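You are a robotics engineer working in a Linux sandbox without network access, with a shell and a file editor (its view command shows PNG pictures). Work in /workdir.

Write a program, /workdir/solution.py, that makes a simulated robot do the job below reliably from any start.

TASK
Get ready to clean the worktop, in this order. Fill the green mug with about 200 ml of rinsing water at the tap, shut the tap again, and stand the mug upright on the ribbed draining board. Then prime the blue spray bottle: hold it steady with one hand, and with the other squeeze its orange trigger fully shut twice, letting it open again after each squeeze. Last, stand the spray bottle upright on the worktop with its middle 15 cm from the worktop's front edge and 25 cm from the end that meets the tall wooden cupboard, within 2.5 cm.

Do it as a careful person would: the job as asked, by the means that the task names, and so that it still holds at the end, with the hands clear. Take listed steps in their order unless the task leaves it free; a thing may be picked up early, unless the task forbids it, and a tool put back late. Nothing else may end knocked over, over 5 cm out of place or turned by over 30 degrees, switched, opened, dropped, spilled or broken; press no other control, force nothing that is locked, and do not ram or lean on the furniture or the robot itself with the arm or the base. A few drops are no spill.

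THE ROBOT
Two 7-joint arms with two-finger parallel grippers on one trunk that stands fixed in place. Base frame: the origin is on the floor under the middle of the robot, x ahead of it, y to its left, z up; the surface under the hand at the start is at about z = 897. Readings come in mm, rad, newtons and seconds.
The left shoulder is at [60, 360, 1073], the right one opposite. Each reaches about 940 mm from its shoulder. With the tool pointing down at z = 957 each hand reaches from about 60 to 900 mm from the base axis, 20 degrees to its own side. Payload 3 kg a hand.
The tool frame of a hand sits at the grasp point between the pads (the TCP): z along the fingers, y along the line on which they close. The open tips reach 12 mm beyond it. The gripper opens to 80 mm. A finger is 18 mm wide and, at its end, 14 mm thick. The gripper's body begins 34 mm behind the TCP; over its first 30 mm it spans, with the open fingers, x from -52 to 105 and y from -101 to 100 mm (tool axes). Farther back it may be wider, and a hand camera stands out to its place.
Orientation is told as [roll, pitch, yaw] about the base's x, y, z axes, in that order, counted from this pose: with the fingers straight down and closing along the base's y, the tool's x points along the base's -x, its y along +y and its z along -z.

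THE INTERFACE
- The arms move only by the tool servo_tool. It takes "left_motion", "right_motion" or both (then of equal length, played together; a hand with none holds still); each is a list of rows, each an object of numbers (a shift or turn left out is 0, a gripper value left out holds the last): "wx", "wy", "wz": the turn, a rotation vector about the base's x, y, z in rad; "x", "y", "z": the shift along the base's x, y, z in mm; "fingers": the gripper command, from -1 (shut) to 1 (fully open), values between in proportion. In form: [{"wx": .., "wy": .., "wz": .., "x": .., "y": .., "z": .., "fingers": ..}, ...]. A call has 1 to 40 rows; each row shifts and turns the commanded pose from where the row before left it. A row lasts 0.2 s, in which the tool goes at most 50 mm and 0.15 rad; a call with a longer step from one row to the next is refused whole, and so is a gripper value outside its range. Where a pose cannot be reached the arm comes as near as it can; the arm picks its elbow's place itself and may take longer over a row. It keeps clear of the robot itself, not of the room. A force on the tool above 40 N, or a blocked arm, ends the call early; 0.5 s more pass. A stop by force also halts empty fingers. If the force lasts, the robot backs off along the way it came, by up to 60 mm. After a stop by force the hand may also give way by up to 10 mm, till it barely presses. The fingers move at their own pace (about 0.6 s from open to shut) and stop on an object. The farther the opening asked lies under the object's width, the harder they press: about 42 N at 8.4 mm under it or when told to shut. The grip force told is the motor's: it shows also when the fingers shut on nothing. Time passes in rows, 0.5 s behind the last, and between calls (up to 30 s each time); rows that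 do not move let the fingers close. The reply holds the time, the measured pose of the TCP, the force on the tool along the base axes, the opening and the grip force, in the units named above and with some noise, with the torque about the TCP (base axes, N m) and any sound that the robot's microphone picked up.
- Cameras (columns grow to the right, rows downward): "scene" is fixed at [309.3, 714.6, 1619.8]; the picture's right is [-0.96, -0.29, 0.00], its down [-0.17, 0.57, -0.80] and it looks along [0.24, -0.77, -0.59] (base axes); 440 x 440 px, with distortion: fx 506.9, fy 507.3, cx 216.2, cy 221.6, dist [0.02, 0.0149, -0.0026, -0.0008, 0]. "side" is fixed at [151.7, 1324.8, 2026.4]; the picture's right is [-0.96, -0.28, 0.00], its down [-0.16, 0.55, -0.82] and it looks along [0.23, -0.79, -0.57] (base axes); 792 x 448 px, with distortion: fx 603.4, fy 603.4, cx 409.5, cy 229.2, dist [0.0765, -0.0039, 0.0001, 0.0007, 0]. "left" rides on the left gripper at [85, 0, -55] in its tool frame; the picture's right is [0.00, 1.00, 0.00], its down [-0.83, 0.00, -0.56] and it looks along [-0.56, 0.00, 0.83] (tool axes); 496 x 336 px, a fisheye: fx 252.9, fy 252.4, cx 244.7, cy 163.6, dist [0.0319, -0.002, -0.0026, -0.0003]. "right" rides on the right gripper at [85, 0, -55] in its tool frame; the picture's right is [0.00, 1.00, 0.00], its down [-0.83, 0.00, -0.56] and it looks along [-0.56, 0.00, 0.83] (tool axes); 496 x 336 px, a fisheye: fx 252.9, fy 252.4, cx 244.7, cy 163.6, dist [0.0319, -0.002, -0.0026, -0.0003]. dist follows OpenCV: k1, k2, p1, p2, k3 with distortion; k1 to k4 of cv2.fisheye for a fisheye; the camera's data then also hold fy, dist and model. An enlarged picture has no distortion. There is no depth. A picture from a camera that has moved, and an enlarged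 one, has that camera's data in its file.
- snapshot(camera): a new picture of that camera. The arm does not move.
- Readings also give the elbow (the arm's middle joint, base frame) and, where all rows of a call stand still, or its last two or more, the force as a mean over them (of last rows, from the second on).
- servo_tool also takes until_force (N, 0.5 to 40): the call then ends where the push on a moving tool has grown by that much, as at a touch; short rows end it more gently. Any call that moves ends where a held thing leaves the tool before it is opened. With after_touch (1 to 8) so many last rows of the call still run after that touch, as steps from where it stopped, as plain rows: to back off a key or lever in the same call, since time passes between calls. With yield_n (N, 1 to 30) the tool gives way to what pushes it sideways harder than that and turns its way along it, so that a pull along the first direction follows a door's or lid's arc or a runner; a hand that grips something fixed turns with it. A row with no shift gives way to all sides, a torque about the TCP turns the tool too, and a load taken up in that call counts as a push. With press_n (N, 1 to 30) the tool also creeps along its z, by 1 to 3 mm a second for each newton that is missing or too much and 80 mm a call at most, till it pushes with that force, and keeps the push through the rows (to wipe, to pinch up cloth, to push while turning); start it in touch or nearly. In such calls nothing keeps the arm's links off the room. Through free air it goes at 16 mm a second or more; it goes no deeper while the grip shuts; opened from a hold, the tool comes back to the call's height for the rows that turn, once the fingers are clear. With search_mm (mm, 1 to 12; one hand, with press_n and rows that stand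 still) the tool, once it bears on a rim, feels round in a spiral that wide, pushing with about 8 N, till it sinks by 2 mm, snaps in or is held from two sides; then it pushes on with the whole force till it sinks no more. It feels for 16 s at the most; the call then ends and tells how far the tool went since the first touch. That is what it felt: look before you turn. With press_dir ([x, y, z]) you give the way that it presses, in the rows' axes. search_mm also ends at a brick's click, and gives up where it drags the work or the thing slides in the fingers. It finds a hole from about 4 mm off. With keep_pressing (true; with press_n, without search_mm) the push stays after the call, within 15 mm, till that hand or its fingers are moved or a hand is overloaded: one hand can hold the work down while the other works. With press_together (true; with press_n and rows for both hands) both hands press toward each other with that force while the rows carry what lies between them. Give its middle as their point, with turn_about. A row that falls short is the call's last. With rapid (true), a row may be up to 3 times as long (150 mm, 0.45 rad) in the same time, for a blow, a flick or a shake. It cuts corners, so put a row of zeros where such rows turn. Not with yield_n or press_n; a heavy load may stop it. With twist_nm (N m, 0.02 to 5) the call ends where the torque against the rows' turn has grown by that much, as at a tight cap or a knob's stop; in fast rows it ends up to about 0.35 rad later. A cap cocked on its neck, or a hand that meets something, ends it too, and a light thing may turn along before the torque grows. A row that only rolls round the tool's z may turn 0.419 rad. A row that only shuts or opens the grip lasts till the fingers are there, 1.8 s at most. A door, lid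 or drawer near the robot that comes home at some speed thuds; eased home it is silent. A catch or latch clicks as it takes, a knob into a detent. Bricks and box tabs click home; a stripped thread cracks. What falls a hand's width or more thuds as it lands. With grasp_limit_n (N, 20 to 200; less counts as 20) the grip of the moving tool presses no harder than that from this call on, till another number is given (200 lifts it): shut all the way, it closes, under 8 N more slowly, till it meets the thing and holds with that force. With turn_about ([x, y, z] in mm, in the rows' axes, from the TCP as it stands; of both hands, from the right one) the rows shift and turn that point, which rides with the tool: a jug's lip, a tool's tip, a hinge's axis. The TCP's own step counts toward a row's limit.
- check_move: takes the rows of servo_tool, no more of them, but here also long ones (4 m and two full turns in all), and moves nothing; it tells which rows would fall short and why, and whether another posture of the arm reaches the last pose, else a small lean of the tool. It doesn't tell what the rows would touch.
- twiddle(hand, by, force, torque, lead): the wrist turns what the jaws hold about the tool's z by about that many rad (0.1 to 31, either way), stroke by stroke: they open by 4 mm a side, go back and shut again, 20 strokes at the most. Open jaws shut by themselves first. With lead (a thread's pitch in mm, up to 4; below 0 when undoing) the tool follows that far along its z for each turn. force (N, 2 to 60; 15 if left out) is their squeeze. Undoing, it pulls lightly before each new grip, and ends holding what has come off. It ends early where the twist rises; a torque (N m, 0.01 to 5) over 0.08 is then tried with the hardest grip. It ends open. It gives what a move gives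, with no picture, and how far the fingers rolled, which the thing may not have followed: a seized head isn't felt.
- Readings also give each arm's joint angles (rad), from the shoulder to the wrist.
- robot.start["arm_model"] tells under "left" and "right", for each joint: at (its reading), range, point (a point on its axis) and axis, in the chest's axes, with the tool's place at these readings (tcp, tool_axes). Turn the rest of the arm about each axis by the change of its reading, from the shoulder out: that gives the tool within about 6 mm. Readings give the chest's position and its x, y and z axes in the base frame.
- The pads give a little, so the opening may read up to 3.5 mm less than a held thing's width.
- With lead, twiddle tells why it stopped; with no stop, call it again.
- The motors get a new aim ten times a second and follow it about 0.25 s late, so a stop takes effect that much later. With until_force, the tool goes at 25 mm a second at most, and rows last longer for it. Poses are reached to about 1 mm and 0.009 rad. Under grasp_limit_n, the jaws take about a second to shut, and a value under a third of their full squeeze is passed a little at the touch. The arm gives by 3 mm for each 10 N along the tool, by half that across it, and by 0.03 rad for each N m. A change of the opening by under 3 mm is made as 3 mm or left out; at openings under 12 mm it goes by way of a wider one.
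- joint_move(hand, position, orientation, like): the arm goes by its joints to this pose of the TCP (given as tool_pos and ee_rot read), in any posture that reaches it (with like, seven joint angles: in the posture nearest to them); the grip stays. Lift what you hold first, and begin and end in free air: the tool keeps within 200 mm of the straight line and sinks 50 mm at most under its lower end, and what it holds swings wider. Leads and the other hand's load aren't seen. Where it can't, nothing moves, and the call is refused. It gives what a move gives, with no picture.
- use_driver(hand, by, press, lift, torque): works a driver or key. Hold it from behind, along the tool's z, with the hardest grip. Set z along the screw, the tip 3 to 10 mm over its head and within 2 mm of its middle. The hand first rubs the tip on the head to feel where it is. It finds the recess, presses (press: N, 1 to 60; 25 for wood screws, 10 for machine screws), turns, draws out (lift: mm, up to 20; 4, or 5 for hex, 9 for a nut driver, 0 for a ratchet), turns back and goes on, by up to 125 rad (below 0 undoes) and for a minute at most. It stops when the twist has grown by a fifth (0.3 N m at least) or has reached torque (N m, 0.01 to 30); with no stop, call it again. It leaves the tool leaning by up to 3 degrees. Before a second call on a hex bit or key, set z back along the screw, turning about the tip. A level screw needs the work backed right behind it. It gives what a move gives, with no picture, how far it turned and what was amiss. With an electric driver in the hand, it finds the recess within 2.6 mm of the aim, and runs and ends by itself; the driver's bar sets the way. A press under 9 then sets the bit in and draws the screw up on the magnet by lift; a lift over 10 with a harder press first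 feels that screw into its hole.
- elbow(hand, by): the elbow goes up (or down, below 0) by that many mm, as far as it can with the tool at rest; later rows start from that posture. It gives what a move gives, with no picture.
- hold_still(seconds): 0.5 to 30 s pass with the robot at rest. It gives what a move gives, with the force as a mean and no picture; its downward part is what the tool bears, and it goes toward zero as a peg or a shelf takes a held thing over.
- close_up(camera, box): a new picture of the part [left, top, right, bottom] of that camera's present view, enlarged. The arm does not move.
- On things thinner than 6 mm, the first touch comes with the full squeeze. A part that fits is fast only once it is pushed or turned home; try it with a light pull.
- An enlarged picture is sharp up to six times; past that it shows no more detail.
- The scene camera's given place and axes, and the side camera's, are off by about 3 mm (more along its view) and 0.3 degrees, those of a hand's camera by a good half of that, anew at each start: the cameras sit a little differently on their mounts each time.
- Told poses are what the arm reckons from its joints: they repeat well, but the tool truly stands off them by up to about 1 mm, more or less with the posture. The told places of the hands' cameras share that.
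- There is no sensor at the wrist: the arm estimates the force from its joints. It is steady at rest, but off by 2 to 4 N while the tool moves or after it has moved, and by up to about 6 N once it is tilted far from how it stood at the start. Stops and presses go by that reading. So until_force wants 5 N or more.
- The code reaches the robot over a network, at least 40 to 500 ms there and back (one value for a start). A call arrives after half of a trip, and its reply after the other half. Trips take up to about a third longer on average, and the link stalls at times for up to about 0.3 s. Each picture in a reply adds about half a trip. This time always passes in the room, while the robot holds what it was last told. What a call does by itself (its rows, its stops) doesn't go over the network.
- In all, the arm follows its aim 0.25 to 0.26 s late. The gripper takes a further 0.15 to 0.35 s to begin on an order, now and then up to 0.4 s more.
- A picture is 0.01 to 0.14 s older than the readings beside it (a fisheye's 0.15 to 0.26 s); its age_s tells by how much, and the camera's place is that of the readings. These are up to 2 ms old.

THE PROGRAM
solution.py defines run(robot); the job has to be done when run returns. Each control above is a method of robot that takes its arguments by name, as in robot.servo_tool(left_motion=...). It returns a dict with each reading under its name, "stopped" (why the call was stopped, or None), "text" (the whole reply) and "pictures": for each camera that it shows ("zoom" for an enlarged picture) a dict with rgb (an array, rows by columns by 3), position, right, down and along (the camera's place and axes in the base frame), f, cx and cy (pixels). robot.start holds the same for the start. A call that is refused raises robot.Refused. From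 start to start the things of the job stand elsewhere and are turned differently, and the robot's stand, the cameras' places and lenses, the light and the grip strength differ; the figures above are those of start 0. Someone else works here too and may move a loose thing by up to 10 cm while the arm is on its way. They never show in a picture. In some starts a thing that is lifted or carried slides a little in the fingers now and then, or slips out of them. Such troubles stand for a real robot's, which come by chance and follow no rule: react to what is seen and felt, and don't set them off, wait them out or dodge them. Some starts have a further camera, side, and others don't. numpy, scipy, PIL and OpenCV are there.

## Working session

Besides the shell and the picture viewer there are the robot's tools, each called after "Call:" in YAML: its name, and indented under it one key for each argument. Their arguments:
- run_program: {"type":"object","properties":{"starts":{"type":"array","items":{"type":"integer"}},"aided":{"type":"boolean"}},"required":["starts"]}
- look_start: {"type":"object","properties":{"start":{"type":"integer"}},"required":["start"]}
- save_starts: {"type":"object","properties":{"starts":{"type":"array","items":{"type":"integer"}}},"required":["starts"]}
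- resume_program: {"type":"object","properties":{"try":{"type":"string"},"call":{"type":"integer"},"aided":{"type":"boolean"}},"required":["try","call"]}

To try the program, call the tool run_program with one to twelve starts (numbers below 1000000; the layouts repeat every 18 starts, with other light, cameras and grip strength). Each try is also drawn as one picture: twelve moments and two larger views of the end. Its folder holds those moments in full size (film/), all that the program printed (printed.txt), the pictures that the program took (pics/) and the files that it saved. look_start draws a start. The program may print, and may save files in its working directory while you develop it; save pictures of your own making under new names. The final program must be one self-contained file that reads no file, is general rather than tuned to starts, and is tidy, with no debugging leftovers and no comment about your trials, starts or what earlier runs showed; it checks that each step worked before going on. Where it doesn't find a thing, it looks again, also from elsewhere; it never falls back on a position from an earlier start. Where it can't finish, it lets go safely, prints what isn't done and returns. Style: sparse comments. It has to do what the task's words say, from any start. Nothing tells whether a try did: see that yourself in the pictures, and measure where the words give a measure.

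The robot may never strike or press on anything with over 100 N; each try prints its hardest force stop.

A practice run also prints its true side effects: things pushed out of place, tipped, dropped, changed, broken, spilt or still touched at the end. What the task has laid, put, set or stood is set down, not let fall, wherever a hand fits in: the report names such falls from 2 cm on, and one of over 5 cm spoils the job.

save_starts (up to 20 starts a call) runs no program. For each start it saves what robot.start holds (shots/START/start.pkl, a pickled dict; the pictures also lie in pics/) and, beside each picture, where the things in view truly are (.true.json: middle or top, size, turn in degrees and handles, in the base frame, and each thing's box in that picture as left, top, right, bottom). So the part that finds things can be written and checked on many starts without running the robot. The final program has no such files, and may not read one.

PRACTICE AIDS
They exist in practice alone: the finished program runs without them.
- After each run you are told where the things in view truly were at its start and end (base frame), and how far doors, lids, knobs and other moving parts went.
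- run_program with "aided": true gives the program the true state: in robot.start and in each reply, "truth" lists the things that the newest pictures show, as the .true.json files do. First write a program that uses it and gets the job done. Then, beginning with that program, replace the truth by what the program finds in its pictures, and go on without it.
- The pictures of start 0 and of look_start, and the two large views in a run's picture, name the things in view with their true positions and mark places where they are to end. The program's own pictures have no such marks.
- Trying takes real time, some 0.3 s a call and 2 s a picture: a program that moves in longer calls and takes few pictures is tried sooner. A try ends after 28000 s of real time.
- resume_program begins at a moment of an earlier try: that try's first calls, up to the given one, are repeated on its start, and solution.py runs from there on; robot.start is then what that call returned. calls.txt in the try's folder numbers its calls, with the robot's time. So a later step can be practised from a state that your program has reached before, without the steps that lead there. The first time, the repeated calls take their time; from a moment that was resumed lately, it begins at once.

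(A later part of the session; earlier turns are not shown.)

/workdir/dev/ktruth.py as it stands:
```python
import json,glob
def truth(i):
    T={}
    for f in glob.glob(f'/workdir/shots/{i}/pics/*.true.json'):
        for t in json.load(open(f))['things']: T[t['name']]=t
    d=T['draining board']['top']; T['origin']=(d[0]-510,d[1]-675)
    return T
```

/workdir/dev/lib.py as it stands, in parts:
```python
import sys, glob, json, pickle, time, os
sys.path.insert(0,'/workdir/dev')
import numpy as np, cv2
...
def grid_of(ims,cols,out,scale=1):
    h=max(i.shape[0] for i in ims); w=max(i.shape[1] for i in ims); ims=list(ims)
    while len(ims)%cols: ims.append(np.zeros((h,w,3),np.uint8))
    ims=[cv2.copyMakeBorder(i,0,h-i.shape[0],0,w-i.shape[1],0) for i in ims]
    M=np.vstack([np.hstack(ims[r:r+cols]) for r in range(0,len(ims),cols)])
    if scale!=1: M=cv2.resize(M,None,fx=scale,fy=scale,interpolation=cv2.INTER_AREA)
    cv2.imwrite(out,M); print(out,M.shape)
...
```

Call:
run_program:
  starts: [54,55,57,58,60,61,63,64,67,68,69,71]
  aided: false

```text
start 54: the program ran to its end; ended at 304 s after 157 calls; force stops 0; side effects: none; picture: runs/015_start54/film.png
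truly, at the start (base frame, mm): mug middle [378.0, -236.0, 947.0], turned -123.0 degrees; draining board top [760.0, 125.0, 892.0], turned -90.0 degrees; spray bottle middle [489.0, 1.0, 1035.0], turned 90.0 degrees; spray bottle trigger middle [486.0, -35.0, 1126.0], turned to -0.0 degrees (shut 0.0, open 20.0); worktop middle [675.0, 598.0, 881.0], turned -90.0 degrees; tap lever middle [897.0, -89.0, 1041.0], turned to -0.0 degrees (shut 0.0, open 28.0); tap temperature dome middle [929.0, -86.0, 1018.0], turned to 0.0 degrees (shut -45.0, open 45.0); tap spout middle [881.0, -123.0, 971.0], turned to 45.0 degrees (shut 0.0, open 62.0); saucepan lid middle [813.0, 433.0, 1019.0], turned 125.0 degrees
truly, at the end (base frame, mm): mug middle [723.0, 112.0, 940.0], turned 180.0 degrees; draining board top [760.0, 125.0, 892.0], turned -90.0 degrees; spray bottle middle [398.0, -305.0, 1035.0], turned 86.0 degrees; spray bottle trigger middle [396.0, -341.0, 1125.0], turned to -0.0 degrees (shut 0.0, open 20.0); worktop middle [675.0, 598.0, 881.0], turned -90.0 degrees; cooker hood high fan button middle [604.0, 336.0, 1562.0], slid to -0.0 (shut 0.0, open 2.0)
truly, parts that move: spray bottle trigger turns from 0 (shut) to 20 (open) degrees: -0 at the start, -0 to 20 on the way, -0 at the end; tap lever turns from 0 (shut) to 28 (open) degrees: -0 at the start, -0 to 7.2 on the way, 0 at the end; tap temperature dome turns from -45 (shut) to 45 (open) degrees: 0 at the start, 0 to 1.1 on the way, 1.1 at the end; tap spout turns from 0 (shut) to 62 (open) degrees: 45 at the start, 45 to 45 on the way, 45 at the end; cooker hood high fan button slides from 0 (shut) to 2 (open) mm: -0 at the start, -0 to -0 on the way, -0 at the end; front ring knob turns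 from 0 (shut) to 270 (open) degrees: 0 at the start, 0 to 0 on the way, 0 at the end; back ring knob turns from 0 (shut) to 270 (open) degrees: 0 at the start, 0 to 0 on the way, 0 at the end; washing-up liquid pump slides from 0 (shut) to 7 (open) mm: -0 at the start, -0 to -0 on the way, -0 at the end
Trouble with the mug: it does not stand where it stood.
The mug stands on the draining board with 197 ml of water.
The spray bottle is primed.
The spray bottle stands in its place.

start 55: the program ran to its end; ended at 356 s after 201 calls; force stops 0; side effects: none; picture: runs/015_start55/film.png
truly, at the start (base frame, mm): mug middle [390.0, -180.0, 947.0], turned 15.0 degrees; draining board top [760.0, 225.0, 892.0], turned -90.0 degrees; spray bottle middle [460.0, 133.0, 1035.0], turned 90.0 degrees; spray bottle trigger middle [460.0, 97.0, 1125.0], turned to -0.0 degrees (shut 0.0, open 20.0); worktop middle [675.0, 699.0, 881.0], turned -90.0 degrees; cooker hood high fan button middle [604.0, 437.0, 1562.0], slid to -0.0 (shut 0.0, open 2.0); cooker hood low fan button middle [604.0, 472.0, 1562.0], slid to -0.0 (shut 0.0, open 2.0); tap lever middle [897.0, 11.0, 1041.0], turned to -0.0 degrees (shut 0.0, open 28.0); cooker hood light button middle [604.0, 522.0, 1562.0], slid to -0.0 (shut 0.0, open 2.0); tap temperature dome middle [929.0, 14.0, 1018.0], turned to 0.0 degrees (shut -45.0, open 45.0); saucepan lid middle [813.0, 533.0, 1019.0], turned 125.0 degrees
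truly, at the end (base frame, mm): mug middle [734.0, 174.0, 939.0], turned -124.0 degrees; draining board top [760.0, 225.0, 892.0], turned -90.0 degrees; spray bottle middle [400.0, -202.0, 1035.0], turned 86.0 degrees; spray bottle trigger middle [398.0, -238.0, 1125.0], turned to -0.0 degrees (shut 0.0, open 20.0); worktop middle [675.0, 699.0, 881.0], turned -90.0 degrees; cooker hood high fan button middle [604.0, 437.0, 1562.0], slid to -0.0 (shut 0.0, open 2.0); cooker hood low fan button middle [604.0, 472.0, 1562.0], slid to -0.0 (shut 0.0, open 2.0); cooker hood light button middle [604.0, 522.0, 1562.0], slid to -0.0 (shut 0.0, open 2.0)
truly, parts that move: spray bottle trigger turns from 0 (shut) to 20 (open) degrees: -0 at the start, -0 to 20 on the way, -0 at the end; cooker hood high fan button slides from 0 (shut) to 2 (open) mm: -0 at the start, -0 to -0 on the way, -0 at the end; cooker hood low fan button slides from 0 (shut) to 2 (open) mm: -0 at the start, -0 to -0 on the way, -0 at the end; tap lever turns from 0 (shut) to 28 (open) degrees: -0 at the start, -0 to 7.3 on the way, 0 at the end; cooker hood light button slides from 0 (shut) to 2 (open) mm: -0 at the start, -0 to -0 on the way, -0 at the end; tap temperature dome turns from -45 (shut) to 45 (open) degrees: 0 at the start, -1.3 to 0 on the way, -0.6 at the end; front ring knob turns from 0 (shut) to 270 (open) degrees: 0 at the start, 0 to 0 on the way, 0 at the end; back ring knob turns from 0 (shut) to 270 (open) degrees: 0 at the start, 0 to 0 on the way, 0 at the end
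Trouble with the spray bottle: it has slid in the fingers.
The mug stands on the draining board with 204 ml of water.
Trouble with the spray bottle: it has slid in the fingers.
The spray bottle is primed.
The spray bottle stands in its place.

start 57: the program ran to its end; ended at 298 s after 156 calls; force stops 0; side effects: none; picture: runs/015_start57/film.png
truly, at the start (base frame, mm): mug middle [364.0, -190.0, 947.0], turned -116.0 degrees; draining board top [760.0, 225.0, 892.0], turned -90.0 degrees; spray bottle middle [428.0, 121.0, 1035.0], turned 90.0 degrees; spray bottle trigger middle [428.0, 85.0, 1125.0], turned to -0.0 degrees (shut 0.0, open 20.0); worktop middle [675.0, 699.0, 881.0], turned -90.0 degrees; cooker hood high fan button middle [604.0, 437.0, 1562.0], slid to -0.0 (shut 0.0, open 2.0)
truly, at the end (base frame, mm): mug middle [732.0, 197.0, 940.0], turned 151.0 degrees; draining board top [760.0, 225.0, 892.0], turned -90.0 degrees; spray bottle middle [401.0, -203.0, 1035.0], turned 85.0 degrees; spray bottle trigger middle [398.0, -240.0, 1125.0], turned to -0.0 degrees (shut 0.0, open 20.0); worktop middle [675.0, 699.0, 881.0], turned -90.0 degrees; cooker hood high fan button middle [604.0, 437.0, 1562.0], slid to -0.0 (shut 0.0, open 2.0); cooker hood low fan button middle [604.0, 472.0, 1562.0], slid to -0.0 (shut 0.0, open 2.0)
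truly, parts that move: spray bottle trigger turns from 0 (shut) to 20 (open) degrees: -0 at the start, -0 to 20 on the way, -0 at the end; cooker hood high fan button slides from 0 (shut) to 2 (open) mm: -0 at the start, -0 to -0 on the way, -0 at the end; cooker hood low fan button slides from 0 (shut) to 2 (open) mm: -0 at the start, -0 to -0 on the way, -0 at the end; front ring knob turns from 0 (shut) to 270 (open) degrees: 0 at the start, 0 to 0 on the way, 0 at the end; back ring knob turns from 0 (shut) to 270 (open) degrees: 0 at the start, 0 to 0 on the way, 0 at the end; tap lever turns from 0 (shut) to 28 (open) degrees: -0 at the start, -0 to 7.6 on the way, 0 at the end; tap spout turns from 0 (shut) to 62 (open) degrees: 45 at the start, 45 to 45 on the way, 45 at the end; tap temperature dome turns from -45 (shut) to 45 (open) degrees: 0 at the start, -1.2 to 0 on the way, -0.7 at the end
The mug stands on the draining board with 196 ml of water.
Trouble with the spray bottle: it has slid in the fingers.
The spray bottle is primed.
The spray bottle stands in its place.

start 58: the program ran to its end; ended at 258 s after 139 calls; force stops 0; side effects: none; picture: runs/015_start58/film.png
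truly, at the start (base frame, mm): mug middle [400.0, -83.0, 947.0], turned -125.0 degrees; draining board top [760.0, 175.0, 892.0], turned -90.0 degrees; spray bottle middle [442.0, 119.0, 1035.0], turned 90.0 degrees; spray bottle trigger middle [442.0, 83.0, 1125.0], turned to -0.0 degrees (shut 0.0, open 20.0); worktop middle [675.0, 649.0, 881.0], turned -90.0 degrees; front ring knob middle [613.0, 491.0, 913.0], turned to 0.0 degrees (shut 0.0, open 270.0); tap lever middle [897.0, -39.0, 1041.0], turned to -0.0 degrees (shut 0.0, open 28.0); saucepan lid middle [813.0, 483.0, 1019.0], turned 125.0 degrees
truly, at the end (base frame, mm): mug middle [731.0, 153.0, 940.0], turned -145.0 degrees; draining board top [760.0, 175.0, 892.0], turned -90.0 degrees; spray bottle middle [399.0, -252.0, 1035.0], turned 83.0 degrees; spray bottle trigger middle [395.0, -289.0, 1125.0], turned to -0.0 degrees (shut 0.0, open 20.0); worktop middle [675.0, 649.0, 881.0], turned -90.0 degrees
truly, parts that move: spray bottle trigger turns from 0 (shut) to 20 (open) degrees: -0 at the start, -0 to 20 on the way, -0 at the end; front ring knob turns from 0 (shut) to 270 (open) degrees: 0 at the start, 0 to 0 on the way, 0 at the end; tap lever turns from 0 (shut) to 28 (open) degrees: -0 at the start, -0 to 7.1 on the way, 0 at the end; back ring knob turns from 0 (shut) to 270 (open) degrees: 0 at the start, 0 to 0 on the way, 0 at the end; tap spout turns from 0 (shut) to 62 (open) degrees: 45 at the start, 45 to 45 on the way, 45 at the end; tap temperature dome turns from -45 (shut) to 45 (open) degrees: 0 at the start, -1.6 to 0 on the way, -1.1 at the end; washing-up liquid pump slides from 0 (shut) to 7 (open) mm: -0 at the start, -0 to -0 on the way, -0 at the end
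The mug stands on the draining board with 198 ml of water.
The spray bottle is primed.
The spray bottle stands in its place.

start 60: the program ran to its end; ended at 275 s after 141 calls; force stops 0; side effects: none; picture: runs/015_start60/film.png
truly, at the start (base frame, mm): mug middle [373.0, -97.0, 947.0], turned -122.0 degrees; draining board top [760.0, 225.0, 892.0], turned -90.0 degrees; spray bottle middle [431.0, 78.0, 1035.0], turned 90.0 degrees; spray bottle trigger middle [431.0, 42.0, 1125.0], turned to -0.0 degrees (shut 0.0, open 20.0); worktop middle [675.0, 699.0, 881.0], turned -90.0 degrees; front ring knob middle [613.0, 541.0, 913.0], turned to 0.0 degrees (shut 0.0, open 270.0)
truly, at the end (base frame, mm): mug middle [728.0, 180.0, 939.0], turned -154.0 degrees; draining board top [760.0, 225.0, 892.0], turned -90.0 degrees; spray bottle middle [398.0, -204.0, 1035.0], turned 85.0 degrees; spray bottle trigger middle [395.0, -240.0, 1125.0], turned to -0.0 degrees (shut 0.0, open 20.0); worktop middle [675.0, 699.0, 881.0], turned -90.0 degrees
truly, parts that move: spray bottle trigger turns from 0 (shut) to 20 (open) degrees: -0 at the start, -0 to 20 on the way, -0 at the end; front ring knob turns from 0 (shut) to 270 (open) degrees: 0 at the start, 0 to 0 on the way, 0 at the end; dishwasher start button slides from 0 (shut) to 2 (open) mm: -0 at the start, -0 to -0 on the way, -0 at the end; back ring knob turns from 0 (shut) to 270 (open) degrees: 0 at the start, 0 to 0 on the way, 0 at the end; tap lever turns from 0 (shut) to 28 (open) degrees: -0 at the start, -0 to 7.4 on the way, 0 at the end; tap spout turns from 0 (shut) to 62 (open) degrees: 45 at the start, 45 to 45 on the way, 45 at the end; tap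 temperature dome turns from -45 (shut) to 45 (open) degrees: 0 at the start, -1.1 to 0 on the way, -0.5 at the end; washing-up liquid pump slides from 0 (shut) to 7 (open) mm: -0 at the start, -0 to -0 on the way, -0 at the end
The mug stands on the draining board with 203 ml of water.
The spray bottle is primed.
The spray bottle stands in its place.

start 61: the program ran to its end; ended at 350 s after 160 calls; force stops 0; side effects: none; picture: runs/015_start61/film.png
truly, at the start (base frame, mm): mug middle [414.0, -239.0, 947.0], turned 75.0 degrees; draining board top [760.0, 225.0, 892.0], turned -90.0 degrees; spray bottle middle [491.0, 161.0, 1035.0], turned 90.0 degrees; spray bottle trigger middle [491.0, 125.0, 1125.0], turned to -0.0 degrees (shut 0.0, open 20.0); worktop middle [675.0, 699.0, 881.0], turned -90.0 degrees; cooker hood high fan button middle [604.0, 437.0, 1562.0], slid to -0.0 (shut 0.0, open 2.0); cooker hood low fan button middle [604.0, 472.0, 1562.0], slid to -0.0 (shut 0.0, open 2.0)
truly, at the end (base frame, mm): mug middle [763.0, 183.0, 940.0], turned -17.0 degrees; draining board top [760.0, 225.0, 892.0], turned -90.0 degrees; spray bottle middle [399.0, -202.0, 1035.0], turned 84.0 degrees; spray bottle trigger middle [395.0, -238.0, 1125.0], turned to -0.0 degrees (shut 0.0, open 20.0); worktop middle [675.0, 699.0, 881.0], turned -90.0 degrees; cooker hood high fan button middle [604.0, 437.0, 1562.0], slid to -0.0 (shut 0.0, open 2.0); cooker hood low fan button middle [604.0, 472.0, 1562.0], slid to -0.0 (shut 0.0, open 2.0); cooker hood light button middle [604.0, 522.0, 1562.0], slid to -0.0 (shut 0.0, open 2.0)
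truly, parts that move: spray bottle trigger turns from 0 (shut) to 20 (open) degrees: -0 at the start, -0 to 20 on the way, -0 at the end; cooker hood high fan button slides from 0 (shut) to 2 (open) mm: -0 at the start, -0 to -0 on the way, -0 at the end; cooker hood low fan button slides from 0 (shut) to 2 (open) mm: -0 at the start, -0 to -0 on the way, -0 at the end; cooker hood light button slides from 0 (shut) to 2 (open) mm: -0 at the start, -0 to -0 on the way, -0 at the end; front ring knob turns from 0 (shut) to 270 (open) degrees: 0 at the start, 0 to 0 on the way, 0 at the end; dishwasher program dial turns from 0 (shut) to 240 (open) degrees: 0 at the start, 0 to 0 on the way, 0 at the end; back ring knob turns from 0 (shut) to 270 (open) degrees: 0 at the start, 0 to 0 on the way, 0 at the end; tap spout turns from 0 (shut) to 62 (open) degrees: 45 at the start, 45 to 45 on the way, 45 at the end
The mug stands on the draining board with 204 ml of water.
The spray bottle is primed.
The spray bottle stands in its place.

start 63: the program ran to its end; ended at 271 s after 141 calls; force stops 0; side effects: none; picture: runs/015_start63/film.png
truly, at the start (base frame, mm): mug middle [396.0, -146.0, 947.0], turned 15.0 degrees; draining board top [760.0, 225.0, 892.0], turned -90.0 degrees; spray bottle middle [430.0, 227.0, 1035.0], turned 90.0 degrees; spray bottle trigger middle [430.0, 191.0, 1125.0], turned to -0.0 degrees (shut 0.0, open 20.0); worktop middle [675.0, 699.0, 881.0], turned -90.0 degrees; saucepan lid middle [813.0, 533.0, 1019.0], turned 125.0 degrees; tap lever middle [897.0, 11.0, 1041.0], turned to -0.0 degrees (shut 0.0, open 28.0); front ring knob middle [613.0, 541.0, 913.0], turned to 0.0 degrees (shut 0.0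, open 270.0); tap temperature dome middle [929.0, 14.0, 1018.0], turned to 0.0 degrees (shut -45.0, open 45.0)
truly, at the end (base frame, mm): mug middle [734.0, 174.0, 939.0], turned -124.0 degrees; draining board top [760.0, 225.0, 892.0], turned -90.0 degrees; spray bottle middle [400.0, -202.0, 1035.0], turned 83.0 degrees; spray bottle trigger middle [395.0, -238.0, 1125.0], turned to -0.0 degrees (shut 0.0, open 20.0); worktop middle [675.0, 699.0, 881.0], turned -90.0 degrees
truly, parts that move: spray bottle trigger turns from 0 (shut) to 20 (open) degrees: -0 at the start, -0 to 20 on the way, -0 at the end; tap lever turns from 0 (shut) to 28 (open) degrees: -0 at the start, -0 to 7.2 on the way, 0 at the end; front ring knob turns from 0 (shut) to 270 (open) degrees: 0 at the start, 0 to 0 on the way, 0 at the end; tap temperature dome turns from -45 (shut) to 45 (open) degrees: 0 at the start, -1.3 to 0 on the way, -1.1 at the end; back ring knob turns from 0 (shut) to 270 (open) degrees: 0 at the start, 0 to 0 on the way, 0 at the end; tap spout turns from 0 (shut) to 62 (open) degrees: 45 at the start, 45 to 45 on the way, 45 at the end; washing-up liquid pump slides from 0 (shut) to 7 (open) mm: -0 at the start, -0 to -0 on the way, -0 at the end
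The mug stands on the draining board with 202 ml of water.
The spray bottle is primed.
The spray bottle stands in its place.

start 64: the program ran to its end; ended at 266 s after 143 calls; force stops 0; side effects: none; picture: runs/015_start64/film.png
truly, at the start (base frame, mm): mug middle [330.0, -152.0, 947.0], turned -104.0 degrees; draining board top [760.0, 175.0, 892.0], turned -90.0 degrees; spray bottle middle [447.0, 82.0, 1035.0], turned 90.0 degrees; spray bottle trigger middle [447.0, 46.0, 1125.0], turned to -0.0 degrees (shut 0.0, open 20.0); worktop middle [675.0, 649.0, 881.0], turned -90.0 degrees; cooker hood high fan button middle [604.0, 387.0, 1562.0], slid to -0.0 (shut 0.0, open 2.0); cooker hood low fan button middle [604.0, 422.0, 1562.0], slid to -0.0 (shut 0.0, open 2.0); tap lever middle [897.0, -39.0, 1041.0], turned to -0.0 degrees (shut 0.0, open 28.0)
truly, at the end (base frame, mm): mug middle [730.0, 160.0, 940.0], turned -166.0 degrees; draining board top [760.0, 175.0, 892.0], turned -90.0 degrees; spray bottle middle [402.0, -245.0, 1035.0], turned 82.0 degrees; spray bottle trigger middle [397.0, -281.0, 1125.0], turned to -0.0 degrees (shut 0.0, open 20.0); worktop middle [675.0, 649.0, 881.0], turned -90.0 degrees; cooker hood high fan button middle [604.0, 387.0, 1562.0], slid to -0.0 (shut 0.0, open 2.0); cooker hood low fan button middle [604.0, 422.0, 1562.0], slid to -0.0 (shut 0.0, open 2.0); cooker hood light button middle [604.0, 472.0, 1562.0], slid to -0.0 (shut 0.0, open 2.0)
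truly, parts that move: spray bottle trigger turns from 0 (shut) to 20 (open) degrees: -0 at the start, -0 to 20 on the way, -0 at the end; cooker hood high fan button slides from 0 (shut) to 2 (open) mm: -0 at the start, -0 to -0 on the way, -0 at the end; cooker hood low fan button slides from 0 (shut) to 2 (open) mm: -0 at the start, -0 to -0 on the way, -0 at the end; tap lever turns from 0 (shut) to 28 (open) degrees: -0 at the start, -0 to 7.3 on the way, 0 at the end; cooker hood light button slides from 0 (shut) to 2 (open) mm: -0 at the start, -0 to -0 on the way, -0 at the end; front ring knob turns from 0 (shut) to 270 (open) degrees: 0 at the start, 0 to 0 on the way, 0 at the end; dishwasher program dial turns from 0 (shut) to 240 (open) degrees: 0 at the start, 0 to 0 on the way, 0 at the end; back ring knob turns from 0 (shut) to 270 (open) degrees: 0 at the start, 0 to 0 on the way, 0 at the end
The mug stands on the draining board with 199 ml of water.
The spray bottle is primed.
The spray bottle stands in its place.

start 67: the program ran to its end; ended at 296 s after 154 calls; force stops 0; side effects: none; picture: runs/015_start67/film.png
truly, at the start (base frame, mm): mug middle [413.0, -182.0, 947.0], turned 55.0 degrees; draining board top [760.0, 175.0, 892.0], turned -90.0 degrees; spray bottle middle [469.0, 82.0, 1035.0], turned 90.0 degrees; spray bottle trigger middle [469.0, 46.0, 1125.0], turned to -0.0 degrees (shut 0.0, open 20.0); worktop middle [675.0, 648.0, 881.0], turned -90.0 degrees
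truly, at the end (base frame, mm): mug middle [757.0, 173.0, 940.0], turned 17.0 degrees; draining board top [760.0, 175.0, 892.0], turned -90.0 degrees; spray bottle middle [398.0, -240.0, 1035.0], turned 83.0 degrees; spray bottle trigger middle [394.0, -277.0, 1125.0], turned to -0.0 degrees (shut 0.0, open 20.0); worktop middle [675.0, 648.0, 881.0], turned -90.0 degrees; cooker hood high fan button middle [604.0, 386.0, 1562.0], slid to -0.0 (shut 0.0, open 2.0); cooker hood low fan button middle [604.0, 421.0, 1562.0], slid to -0.0 (shut 0.0, open 2.0); cooker hood light button middle [604.0, 471.0, 1562.0], slid to -0.0 (shut 0.0, open 2.0)
truly, parts that move: spray bottle trigger turns from 0 (shut) to 20 (open) degrees: -0 at the start, -0 to 20 on the way, -0 at the end; cooker hood high fan button slides from 0 (shut) to 2 (open) mm: -0 at the start, -0 to -0 on the way, -0 at the end; cooker hood low fan button slides from 0 (shut) to 2 (open) mm: -0 at the start, -0 to -0 on the way, -0 at the end; cooker hood light button slides from 0 (shut) to 2 (open) mm: -0 at the start, -0 to -0 on the way, -0 at the end; front ring knob turns from 0 (shut) to 270 (open) degrees: 0 at the start, 0 to 0 on the way, 0 at the end; dishwasher program dial turns from 0 (shut) to 240 (open) degrees: 0 at the start, 0 to 0 on the way, 0 at the end; back ring knob turns from 0 (shut) to 270 (open) degrees: 0 at the start, 0 to 0 on the way, 0 at the end; tap spout turns from 0 (shut) to 62 (open) degrees: 45 at the start, 45 to 45 on the way, 45 at the end
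Trouble with the spray bottle: it has slid in the fingers.
The mug stands on the draining board with 201 ml of water.
The spray bottle is primed.
The spray bottle stands in its place.

start 68: the program ran to its end; ended at 287 s after 137 calls; force stops 0; side effects: none; picture: runs/015_start68/film.png
truly, at the start (base frame, mm): mug middle [411.0, -135.0, 947.0], turned -17.0 degrees; draining board top [810.0, 225.0, 892.0], turned -90.0 degrees; spray bottle middle [500.0, 182.0, 1035.0], turned 90.0 degrees; spray bottle trigger middle [500.0, 146.0, 1125.0], turned to -0.0 degrees (shut 0.0, open 20.0); worktop middle [725.0, 699.0, 881.0], turned -90.0 degrees; cooker hood high fan button middle [654.0, 437.0, 1562.0], slid to -0.0 (shut 0.0, open 2.0); cooker hood low fan button middle [654.0, 472.0, 1562.0], slid to -0.0 (shut 0.0, open 2.0)
truly, at the end (base frame, mm): mug middle [754.0, 148.0, 939.0], turned -129.0 degrees; draining board top [810.0, 225.0, 892.0], turned -90.0 degrees; spray bottle middle [451.0, -206.0, 1035.0], turned 84.0 degrees; spray bottle trigger middle [447.0, -242.0, 1125.0], turned to -0.0 degrees (shut 0.0, open 20.0); worktop middle [725.0, 699.0, 881.0], turned -90.0 degrees; cooker hood high fan button middle [654.0, 437.0, 1562.0], slid to -0.0 (shut 0.0, open 2.0); cooker hood low fan button middle [654.0, 472.0, 1562.0], slid to -0.0 (shut 0.0, open 2.0); cooker hood light button middle [654.0, 522.0, 1562.0], slid to -0.0 (shut 0.0, open 2.0)
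truly, parts that move: spray bottle trigger turns from 0 (shut) to 20 (open) degrees: -0 at the start, -0 to 20 on the way, -0 at the end; cooker hood high fan button slides from 0 (shut) to 2 (open) mm: -0 at the start, -0 to -0 on the way, -0 at the end; cooker hood low fan button slides from 0 (shut) to 2 (open) mm: -0 at the start, -0 to -0 on the way, -0 at the end; cooker hood light button slides from 0 (shut) to 2 (open) mm: -0 at the start, -0 to -0 on the way, -0 at the end; front ring knob turns from 0 (shut) to 270 (open) degrees: 0 at the start, 0 to 0 on the way, 0 at the end; dishwasher program dial turns from 0 (shut) to 240 (open) degrees: 0 at the start, 0 to 0 on the way, 0 at the end; back ring knob turns from 0 (shut) to 270 (open) degrees: 0 at the start, 0 to 0 on the way, 0 at the end; tap lever turns from 0 (shut) to 28 (open) degrees: -0 at the start, -0 to 7.2 on the way, 0 at the end
The mug stands on the draining board with 200 ml of water.
The spray bottle is primed.
The spray bottle stands in its place.

start 69: the program ran to its end; ended at 263 s after 141 calls; force stops 0; side effects: none; picture: runs/015_start69/film.png
truly, at the start (base frame, mm): mug middle [389.0, -50.0, 947.0], turned -29.0 degrees; draining board top [760.0, 225.0, 892.0], turned -90.0 degrees; spray bottle middle [437.0, 270.0, 1035.0], turned 90.0 degrees; spray bottle trigger middle [437.0, 234.0, 1125.0], turned to -0.0 degrees (shut 0.0, open 20.0); worktop middle [675.0, 699.0, 881.0], turned -90.0 degrees; cooker hood high fan button middle [604.0, 437.0, 1562.0], slid to -0.0 (shut 0.0, open 2.0); cooker hood low fan button middle [604.0, 472.0, 1562.0], slid to -0.0 (shut 0.0, open 2.0); front ring knob middle [613.0, 541.0, 913.0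], turned to 0.0 degrees (shut 0.0, open 270.0); tap lever middle [897.0, 11.0, 1041.0], turned to -0.0 degrees (shut 0.0, open 28.0); tap spout middle [881.0, -22.0, 971.0], turned to 45.0 degrees (shut 0.0, open 62.0)
truly, at the end (base frame, mm): mug middle [761.0, 197.0, 940.0], turned 25.0 degrees; draining board top [760.0, 225.0, 892.0], turned -90.0 degrees; spray bottle middle [400.0, -202.0, 1035.0], turned 84.0 degrees; spray bottle trigger middle [396.0, -238.0, 1125.0], turned to -0.0 degrees (shut 0.0, open 20.0); worktop middle [675.0, 699.0, 881.0], turned -90.0 degrees; cooker hood high fan button middle [604.0, 437.0, 1562.0], slid to -0.0 (shut 0.0, open 2.0); cooker hood low fan button middle [604.0, 472.0, 1562.0], slid to -0.0 (shut 0.0, open 2.0)
truly, parts that move: spray bottle trigger turns from 0 (shut) to 20 (open) degrees: -0 at the start, -0 to 20 on the way, -0 at the end; cooker hood high fan button slides from 0 (shut) to 2 (open) mm: -0 at the start, -0 to -0 on the way, -0 at the end; cooker hood low fan button slides from 0 (shut) to 2 (open) mm: -0 at the start, -0 to -0 on the way, -0 at the end; front ring knob turns from 0 (shut) to 270 (open) degrees: 0 at the start, 0 to 0 on the way, 0 at the end; tap lever turns from 0 (shut) to 28 (open) degrees: -0 at the start, -0 to 7.5 on the way, -0 at the end; tap spout turns from 0 (shut) to 62 (open) degrees: 45 at the start, 45 to 45 on the way, 45 at the end; back ring knob turns from 0 (shut) to 270 (open) degrees: 0 at the start, 0 to 0 on the way, 0 at the end; tap temperature dome turns from -45 (shut) to 45 (open) degrees: 0 at the start, -1.1 to 0 on the way, -0.5 at the end
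The mug stands on the draining board with 209 ml of water.
The spray bottle is primed.
The spray bottle stands in its place.

start 71: the program ran to its end; ended at 303 s after 152 calls; force stops 0; side effects: none; picture: runs/015_start71/film.png
truly, at the start (base frame, mm): mug middle [478.0, -123.0, 947.0], turned -157.0 degrees; draining board top [810.0, 175.0, 892.0], turned -90.0 degrees; spray bottle middle [487.0, 62.0, 1035.0], turned 90.0 degrees; spray bottle trigger middle [487.0, 26.0, 1125.0], turned to -0.0 degrees (shut 0.0, open 20.0); worktop middle [725.0, 649.0, 881.0], turned -90.0 degrees; front ring knob middle [663.0, 491.0, 913.0], turned to 0.0 degrees (shut 0.0, open 270.0); saucepan lid middle [863.0, 483.0, 1019.0], turned 125.0 degrees; cooker hood high fan button middle [654.0, 387.0, 1562.0], slid to -0.0 (shut 0.0, open 2.0); cooker hood low fan button middle [654.0, 422.0, 1562.0], slid to -0.0 (shut 0.0, open 2.0); tap lever middle [947.0, -39.0, 1041.0], turned to -0.0 degrees (shut 0.0, open 28.0); tap spout middle [931.0, -72.0, 971.0], turned to 45.0 degrees (shut 0.0, open 62.0); saucepan middle [815.0, 551.0, 953.0], turned 125.0 degrees
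truly, at the end (base frame, mm): mug middle [782.0, 103.0, 939.0], turned -159.0 degrees; draining board top [810.0, 175.0, 892.0], turned -90.0 degrees; spray bottle middle [455.0, -255.0, 1035.0], turned 84.0 degrees; spray bottle trigger middle [450.0, -291.0, 1125.0], turned to -0.0 degrees (shut 0.0, open 20.0); worktop middle [725.0, 649.0, 881.0], turned -90.0 degrees; cooker hood high fan button middle [654.0, 387.0, 1562.0], slid to -0.0 (shut 0.0, open 2.0); cooker hood low fan button middle [654.0, 422.0, 1562.0], slid to -0.0 (shut 0.0, open 2.0); cooker hood light button middle [654.0, 472.0, 1562.0], slid to -0.0 (shut 0.0, open 2.0)
truly, parts that move: spray bottle trigger turns from 0 (shut) to 20 (open) degrees: -0 at the start, -0 to 20 on the way, -0 at the end; front ring knob turns from 0 (shut) to 270 (open) degrees: 0 at the start, 0 to 0 on the way, 0 at the end; cooker hood high fan button slides from 0 (shut) to 2 (open) mm: -0 at the start, -0 to -0 on the way, -0 at the end; cooker hood low fan button slides from 0 (shut) to 2 (open) mm: -0 at the start, -0 to -0 on the way, -0 at the end; tap lever turns from 0 (shut) to 28 (open) degrees: -0 at the start, -0 to 7.3 on the way, 0 at the end; tap spout turns from 0 (shut) to 62 (open) degrees: 45 at the start, 45 to 45 on the way, 45 at the end; cooker hood light button slides from 0 (shut) to 2 (open) mm: -0 at the start, -0 to -0 on the way, -0 at the end; dishwasher program dial turns from 0 (shut) to 240 (open) degrees: 0 at the start, 0 to 0 on the way, 0 at the end
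Trouble with the spray bottle: it has slid in the fingers.
The mug stands on the draining board with 204 ml of water.
The spray bottle is primed.
The spray bottle stands in its place.
```

```bash
cd /workdir; cp solution.py dev/final_015.py; cat dev/x_weigh.py; cat dev/h.py | head -70; ls runs | tr '\n' ' ' | head -c 2500; ls runs/015_start69/pics | tr '\n' ' '
```

```text
def run(robot):
    job = Job(robot); arm = job.right
    job.survey(); job.find_mug(); job.clear_the_way(); job.find_tap(); job.bring_mug_to_tap()
    def cycles():
        base, f = arm.aim, []
        for _ in range(4):
            for dz in (34, 24, 14, 24):
                arm.move([shifted(base, dz * UP)], 5)
                if dz == 24:
                    arm.rest(3); f.append(arm.read("contact_force")[2])
        arm.move([base], 3)
        return np.array(f)
    def weigh():
        heading = job.worktop.spout + 3
        path = pinch_path(job.mug.p, heading)
        job.approach(arm, [Leg(0, path[:1], [Leg(0, path[1:], target=job.mug)])], PINCH_OPENING)
        arm.go(path[1:2], 25); arm.feel_way(path[2])
        a = cycles(); arm.grip(0); b = cycles(); arm.grip(PINCH_OPENING); c = cycles()
        arm.go(path[1::-1], 20)
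        print("level", round(job.water, 1), "weight g", round(((a.mean() + c.mean()) / 2 - b.mean()) / 9.81e-3, 1), a.round(2)[:4].tolist(), b.round(2)[:4].tolist())
    for k in range(6):
        if k in (0, 2, 4, 5): weigh()
        else: print("level", round(job.water, 1))
        if k < 5:
            job.run_tap(1.6); job.bring_mug_to_tap()


# ---- dev harness
import json as _json, time as _time
_log = open("log.txt", "w"); _TR = {}; _N = [0]
np.set_printoptions(precision=1, suppress=True, linewidth=200)
def _w(*a): print(*a, file=_log, flush=True)
def _f(x):
    if isinstance(x, Pose): return f"P({x.p} h{heading_of(x.R[:,0]):.0f})"
    if isinstance(x, (float, np.floating)): return f"{x:.1f}"
    if isinstance(x, Leg): return f"leg({x.price:.1f},{[_f(c) for c in x.choice] if isinstance(x.choice, tuple) else x.choice},{[p for p in x.path if not isinstance(p, Pose)]},n{len(x.path)})"
    return str(x)[:90]
def _truth():
    o = []
    if "mug" in _TR:
        m = _TR["mug"]; o.append(f"mug {np.array(m['centre']) - 19 * along(m['yaw'])} h{m['yaw']:.0f} t{m['tilt']}")
    if "spray bottle" in _TR:
        m = _TR["spray bottle"]; o.append(f"bot {np.array(m['centre']) + 3.5 * along(m['yaw'])} h{wrap(m['yaw'] + 180):.0f} t{m['tilt']}")
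    for n, k in (("tap lever", "lev"), ("tap temperature dome", "dome"), ("spray bottle trigger", "trig")):
        if n in _TR: o.append(f"{k} {_TR[n]['now']}")
    return " ".join(o)
_call = Arm.call
def _c(self, name, **a):
    r = _call(self, name, **a); _N[0] += 1
    _TR.clear()
    for t in r.get("truth") or []: _TR[t["name"]] = t
    if name in ("servo_tool", "joint_move"):
        e = self.pose.p - self.aim.p
        _w(f"   #{_N[0]} t{r['clock']:.0f} {self.side[0]} {name[:5]} n{len(a.get(self.side + '_motion', []))} p{self.pose.p} e{np.linalg.norm(e):.1f} w{self.opening} g{self.read('gripper_force')} F{self.read('contact_force')} q{self.joints.round(2).tolist()} {(r['stopped'] or '').replace('the force on the tool changed by as much as was asked', 'touch').split(';')[0]}")
    elif name == "hold_still": _w(f"   #{_N[0]} rest w{self.opening} F{self.read('contact_force')}")
    else: _w(f"   #{_N[0]} {name} {self.side[0]} TRUTH {_truth()}")
    if "heard" in r["text"]: _w("      HEARD", repr(r.get("heard")), r["text"][r["text"].index("heard"):][:80].strip())
    return r
Arm.call = _c
def _wrap(holder, name, method):
    fn = holder[name] if isinstance(holder, dict) else getattr(holder, name)
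    def g(*a, **k):
        t = _time.process_time()
        if method and name not in ("approach", "plan"): _w(name, *[_f(x) for x in a[1:] if not callable(x) and not isinstance(x, (list, Arm))])
        try: r = fn(*a, **k)
        except Failed as e:
            _w(f"! {name}: {e}"); raise
        if r is not None or not method: _w(f"  {name} -> {_f(r)}" + (f" cpu{_time.process_time() - t:.1f}" if name == "plan" else ""))
        return r
    holder.__setitem__(name, g) if isinstance(holder, dict) else setattr(holder, name, g)
for _n in "survey find_tap find_mug find_bottle carry_mug run_tap check_tap take_bottle carry_bottle squeeze_twice place_bottle let_go plan".split(): _wrap(Job, _n, True)
for _n in "fit_mug fit_bottle water_in swing_of spot_of camera_mount".split(): _wrap(globals(), _n, False)
_fw = find_worktop
def find_worktop(v):
    w = _fw(v); _w("  worktop", w and (w.frame.p, round(w.yaw, 2))); return w
_acc = BottleMatch.accepted
def _a(self, pose, **a):
    _w("  match", _f(pose), self.counts(pose)); return _acc(self, pose, **a)
BottleMatch.accepted = _a
import pickle as _pickle, inspect as _inspect
_views = []; _look = Arm.look
def _l(self, *a):
    v = _look(self, *a)
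    _views.append(dict(n=_N[0], by=[f.function for f in _inspect.stack()[1:7] if f.function != "g"], args=a, position=v.position, axes=v.axes, focal=v.focal, centre=v.centre,
                       fisheye=v.fisheye, rgb=cv2.imencode(".png", v.rgb.astype(np.uint8))[1], truth=dict(_TR), hand=tuple(self.pose)))
    return v
Arm.look = _l
_run = run
def run(robot):
    try: _run(robot)
    finally: _pickle.dump(_views, open("views.pkl", "wb"))
002_start10 003_start0 004_start0 005_start0 006_start0 007_start0 007_start1 007_start2 007_start3 007_start4 007_start5 008_start0 009_start1 009_start14 009_start2 009_start3 009_start5 009_start6 009_start7 009_start8 010_start10 010_start14 010_start15 010_start16 010_start17 010_start7 010_start8 010_start9 011_start16 011_start3 012_start18 012_start19 012_start20 012_start21 012_start22 012_start23 012_start24 012_start25 012_start26 012_start29 012_start30 012_start31 013_start18 013_start19 013_start20 013_start21 013_start22 013_start23 014_start36 014_start38 014_start41 014_start44 014_start47 014_start48 014_start49 014_start50 014_start52 014_start53 015_start54 015_start55 015_start57 015_start58 015_start60 015_start61 015_start63 015_start64 015_start67 015_start68 015_start69 015_start71 000_left.json 000_left.png 000_right.json 000_right.png 000_scene.json 000_scene.png 000_side.json 000_side.png 005_right.json 005_right.png 009_right.json 009_right.png 010_zoom.json 010_zoom.png 013_zoom.json 013_zoom.png 017_left.json 017_left.png 020_zoom.json 020_zoom.png 026_zoom.json 026_zoom.png 030_zoom.json 030_zoom.png 045_zoom.json 045_zoom.png 049_zoom.json 049_zoom.png 053_zoom.json 053_zoom.png 059_zoom.json 059_zoom.png 076_zoom.json 076_zoom.png 089_zoom.json 089_zoom.png 103_zoom.json 103_zoom.png 108_zoom.json 108_zoom.png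 111_zoom.json 111_zoom.png 116_zoom.json 116_zoom.png 131_zoom.json 131_zoom.png 144_zoom.json 144_zoom.png 171_zoom.json 171_zoom.png 
```

View /workdir/runs/015_start71/film.png

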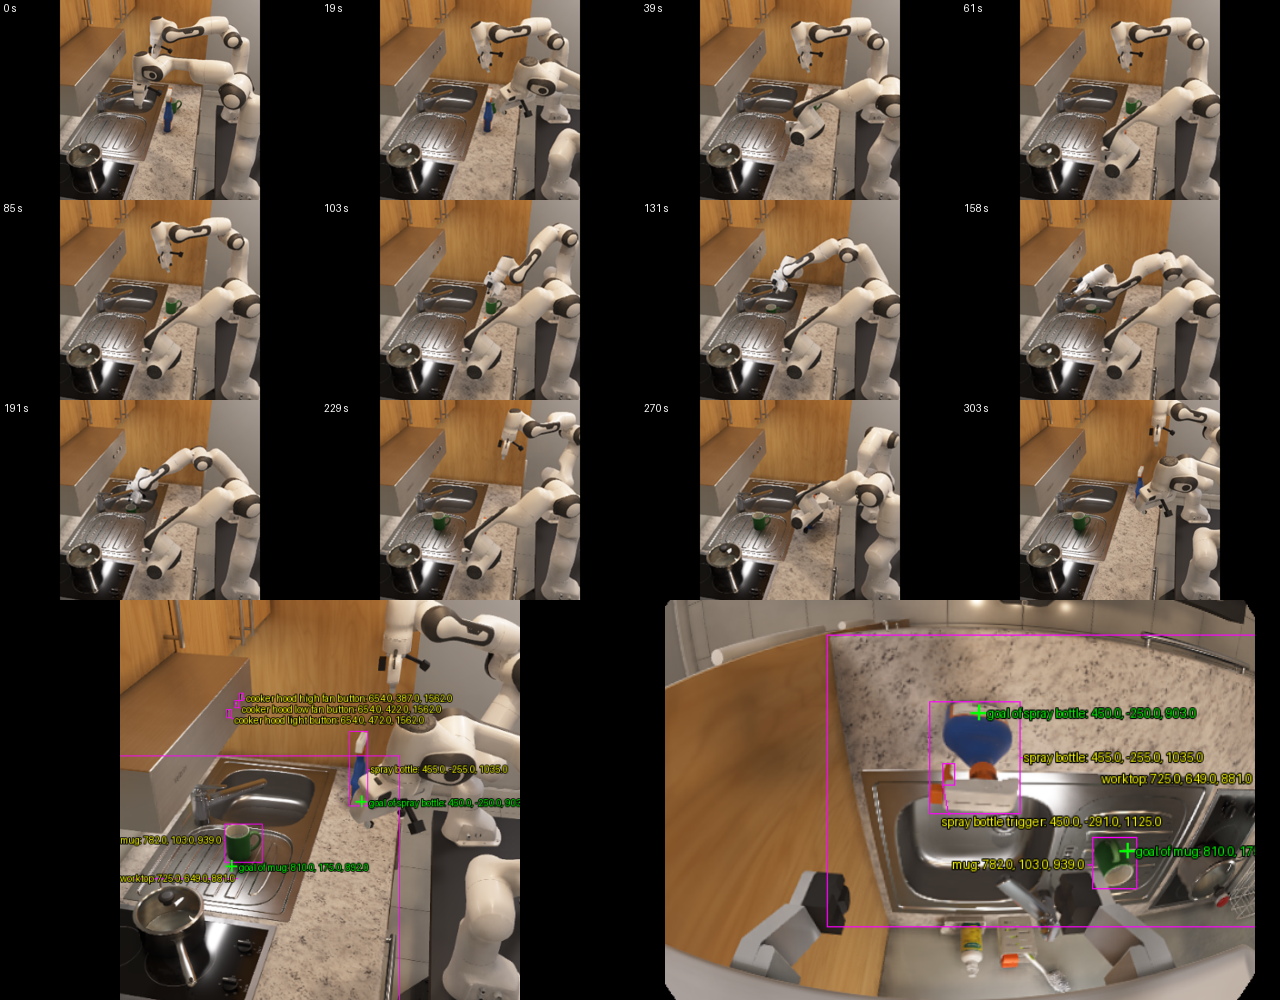

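```bash
cd /workdir; cat runs/011_start16/printed.txt runs/011_start3/printed.txt | cut -c1-200; export OMP_NUM_THREADS=1; cat > /tmp/m.py <<'EOF'
import sys; sys.path.insert(0,'/workdir/dev')
from lib import *
ims=[]
for s in (69,71,57,64):
    fs=sorted(glob.glob(f'/workdir/runs/015_start{s}/pics/*_zoom.png'))
    keep=[]
    for f in fs:
        im=cv2.imread(f); r=im.astype(float)
        g=((r[...,1]>r[...,0]*1.25)&(r[...,1]>r[...,2]*1.25)).mean()
        if g>0.04: keep.append(f)
    for f in (keep[-6],keep[-5],keep[-1]):
        im=cv2.resize(cv2.imread(f),(330,330)); cv2.putText(im,f'{s} {os.path.basename(f)[:3]}',(4,16),0,0.5,(0,255,255)); ims.append(im)
grid_of(ims,6,'/workdir/view/w015.png')
EOF
python /tmp/m.py
```

```text
level 0.0 weight g 302.6 [1.7, -0.2, 0.3, -0.4] [-4.0, -3.9, -3.4, -4.7]
level 56.4
level 102.9 weight g 384.8 [1.6, -1.1, -1.1, -1.5] [-3.6, -5.3, -4.2, -3.8]
level 149.5
level 199.9 weight g 527.5 [0.7, -0.9, 0.5, -2.0] [-4.3, -6.6, -5.5, -5.3]
level 252.4 weight g 538.4 [1.0, -2.6, -0.4, -0.4] [-7.3, -5.8, -3.5, -5.3]
Trouble with the mug: it does not stand where it stood.
level 0.0 weight g 355.5 [-0.7, 1.0, -0.7, -0.7] [-3.2, -3.5, -2.8, -4.8]
level 56.4
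level 104.9 weight g 403.9 [-1.2, 0.4, 0.6, 0.3] [-4.6, -3.8, -6.2, -3.8]
level 152.4
level 198.9 weight g 448.5 [0.0, 0.8, -0.6, -1.8] [-4.7, -5.7, -5.9, -5.0]
level 247.4 weight g 518.0 [-0.6, -1.9, -0.3, -0.8] [-5.2, -7.1, -5.9, -6.1]
/workdir/view/w015.png (660, 1980, 3)
```

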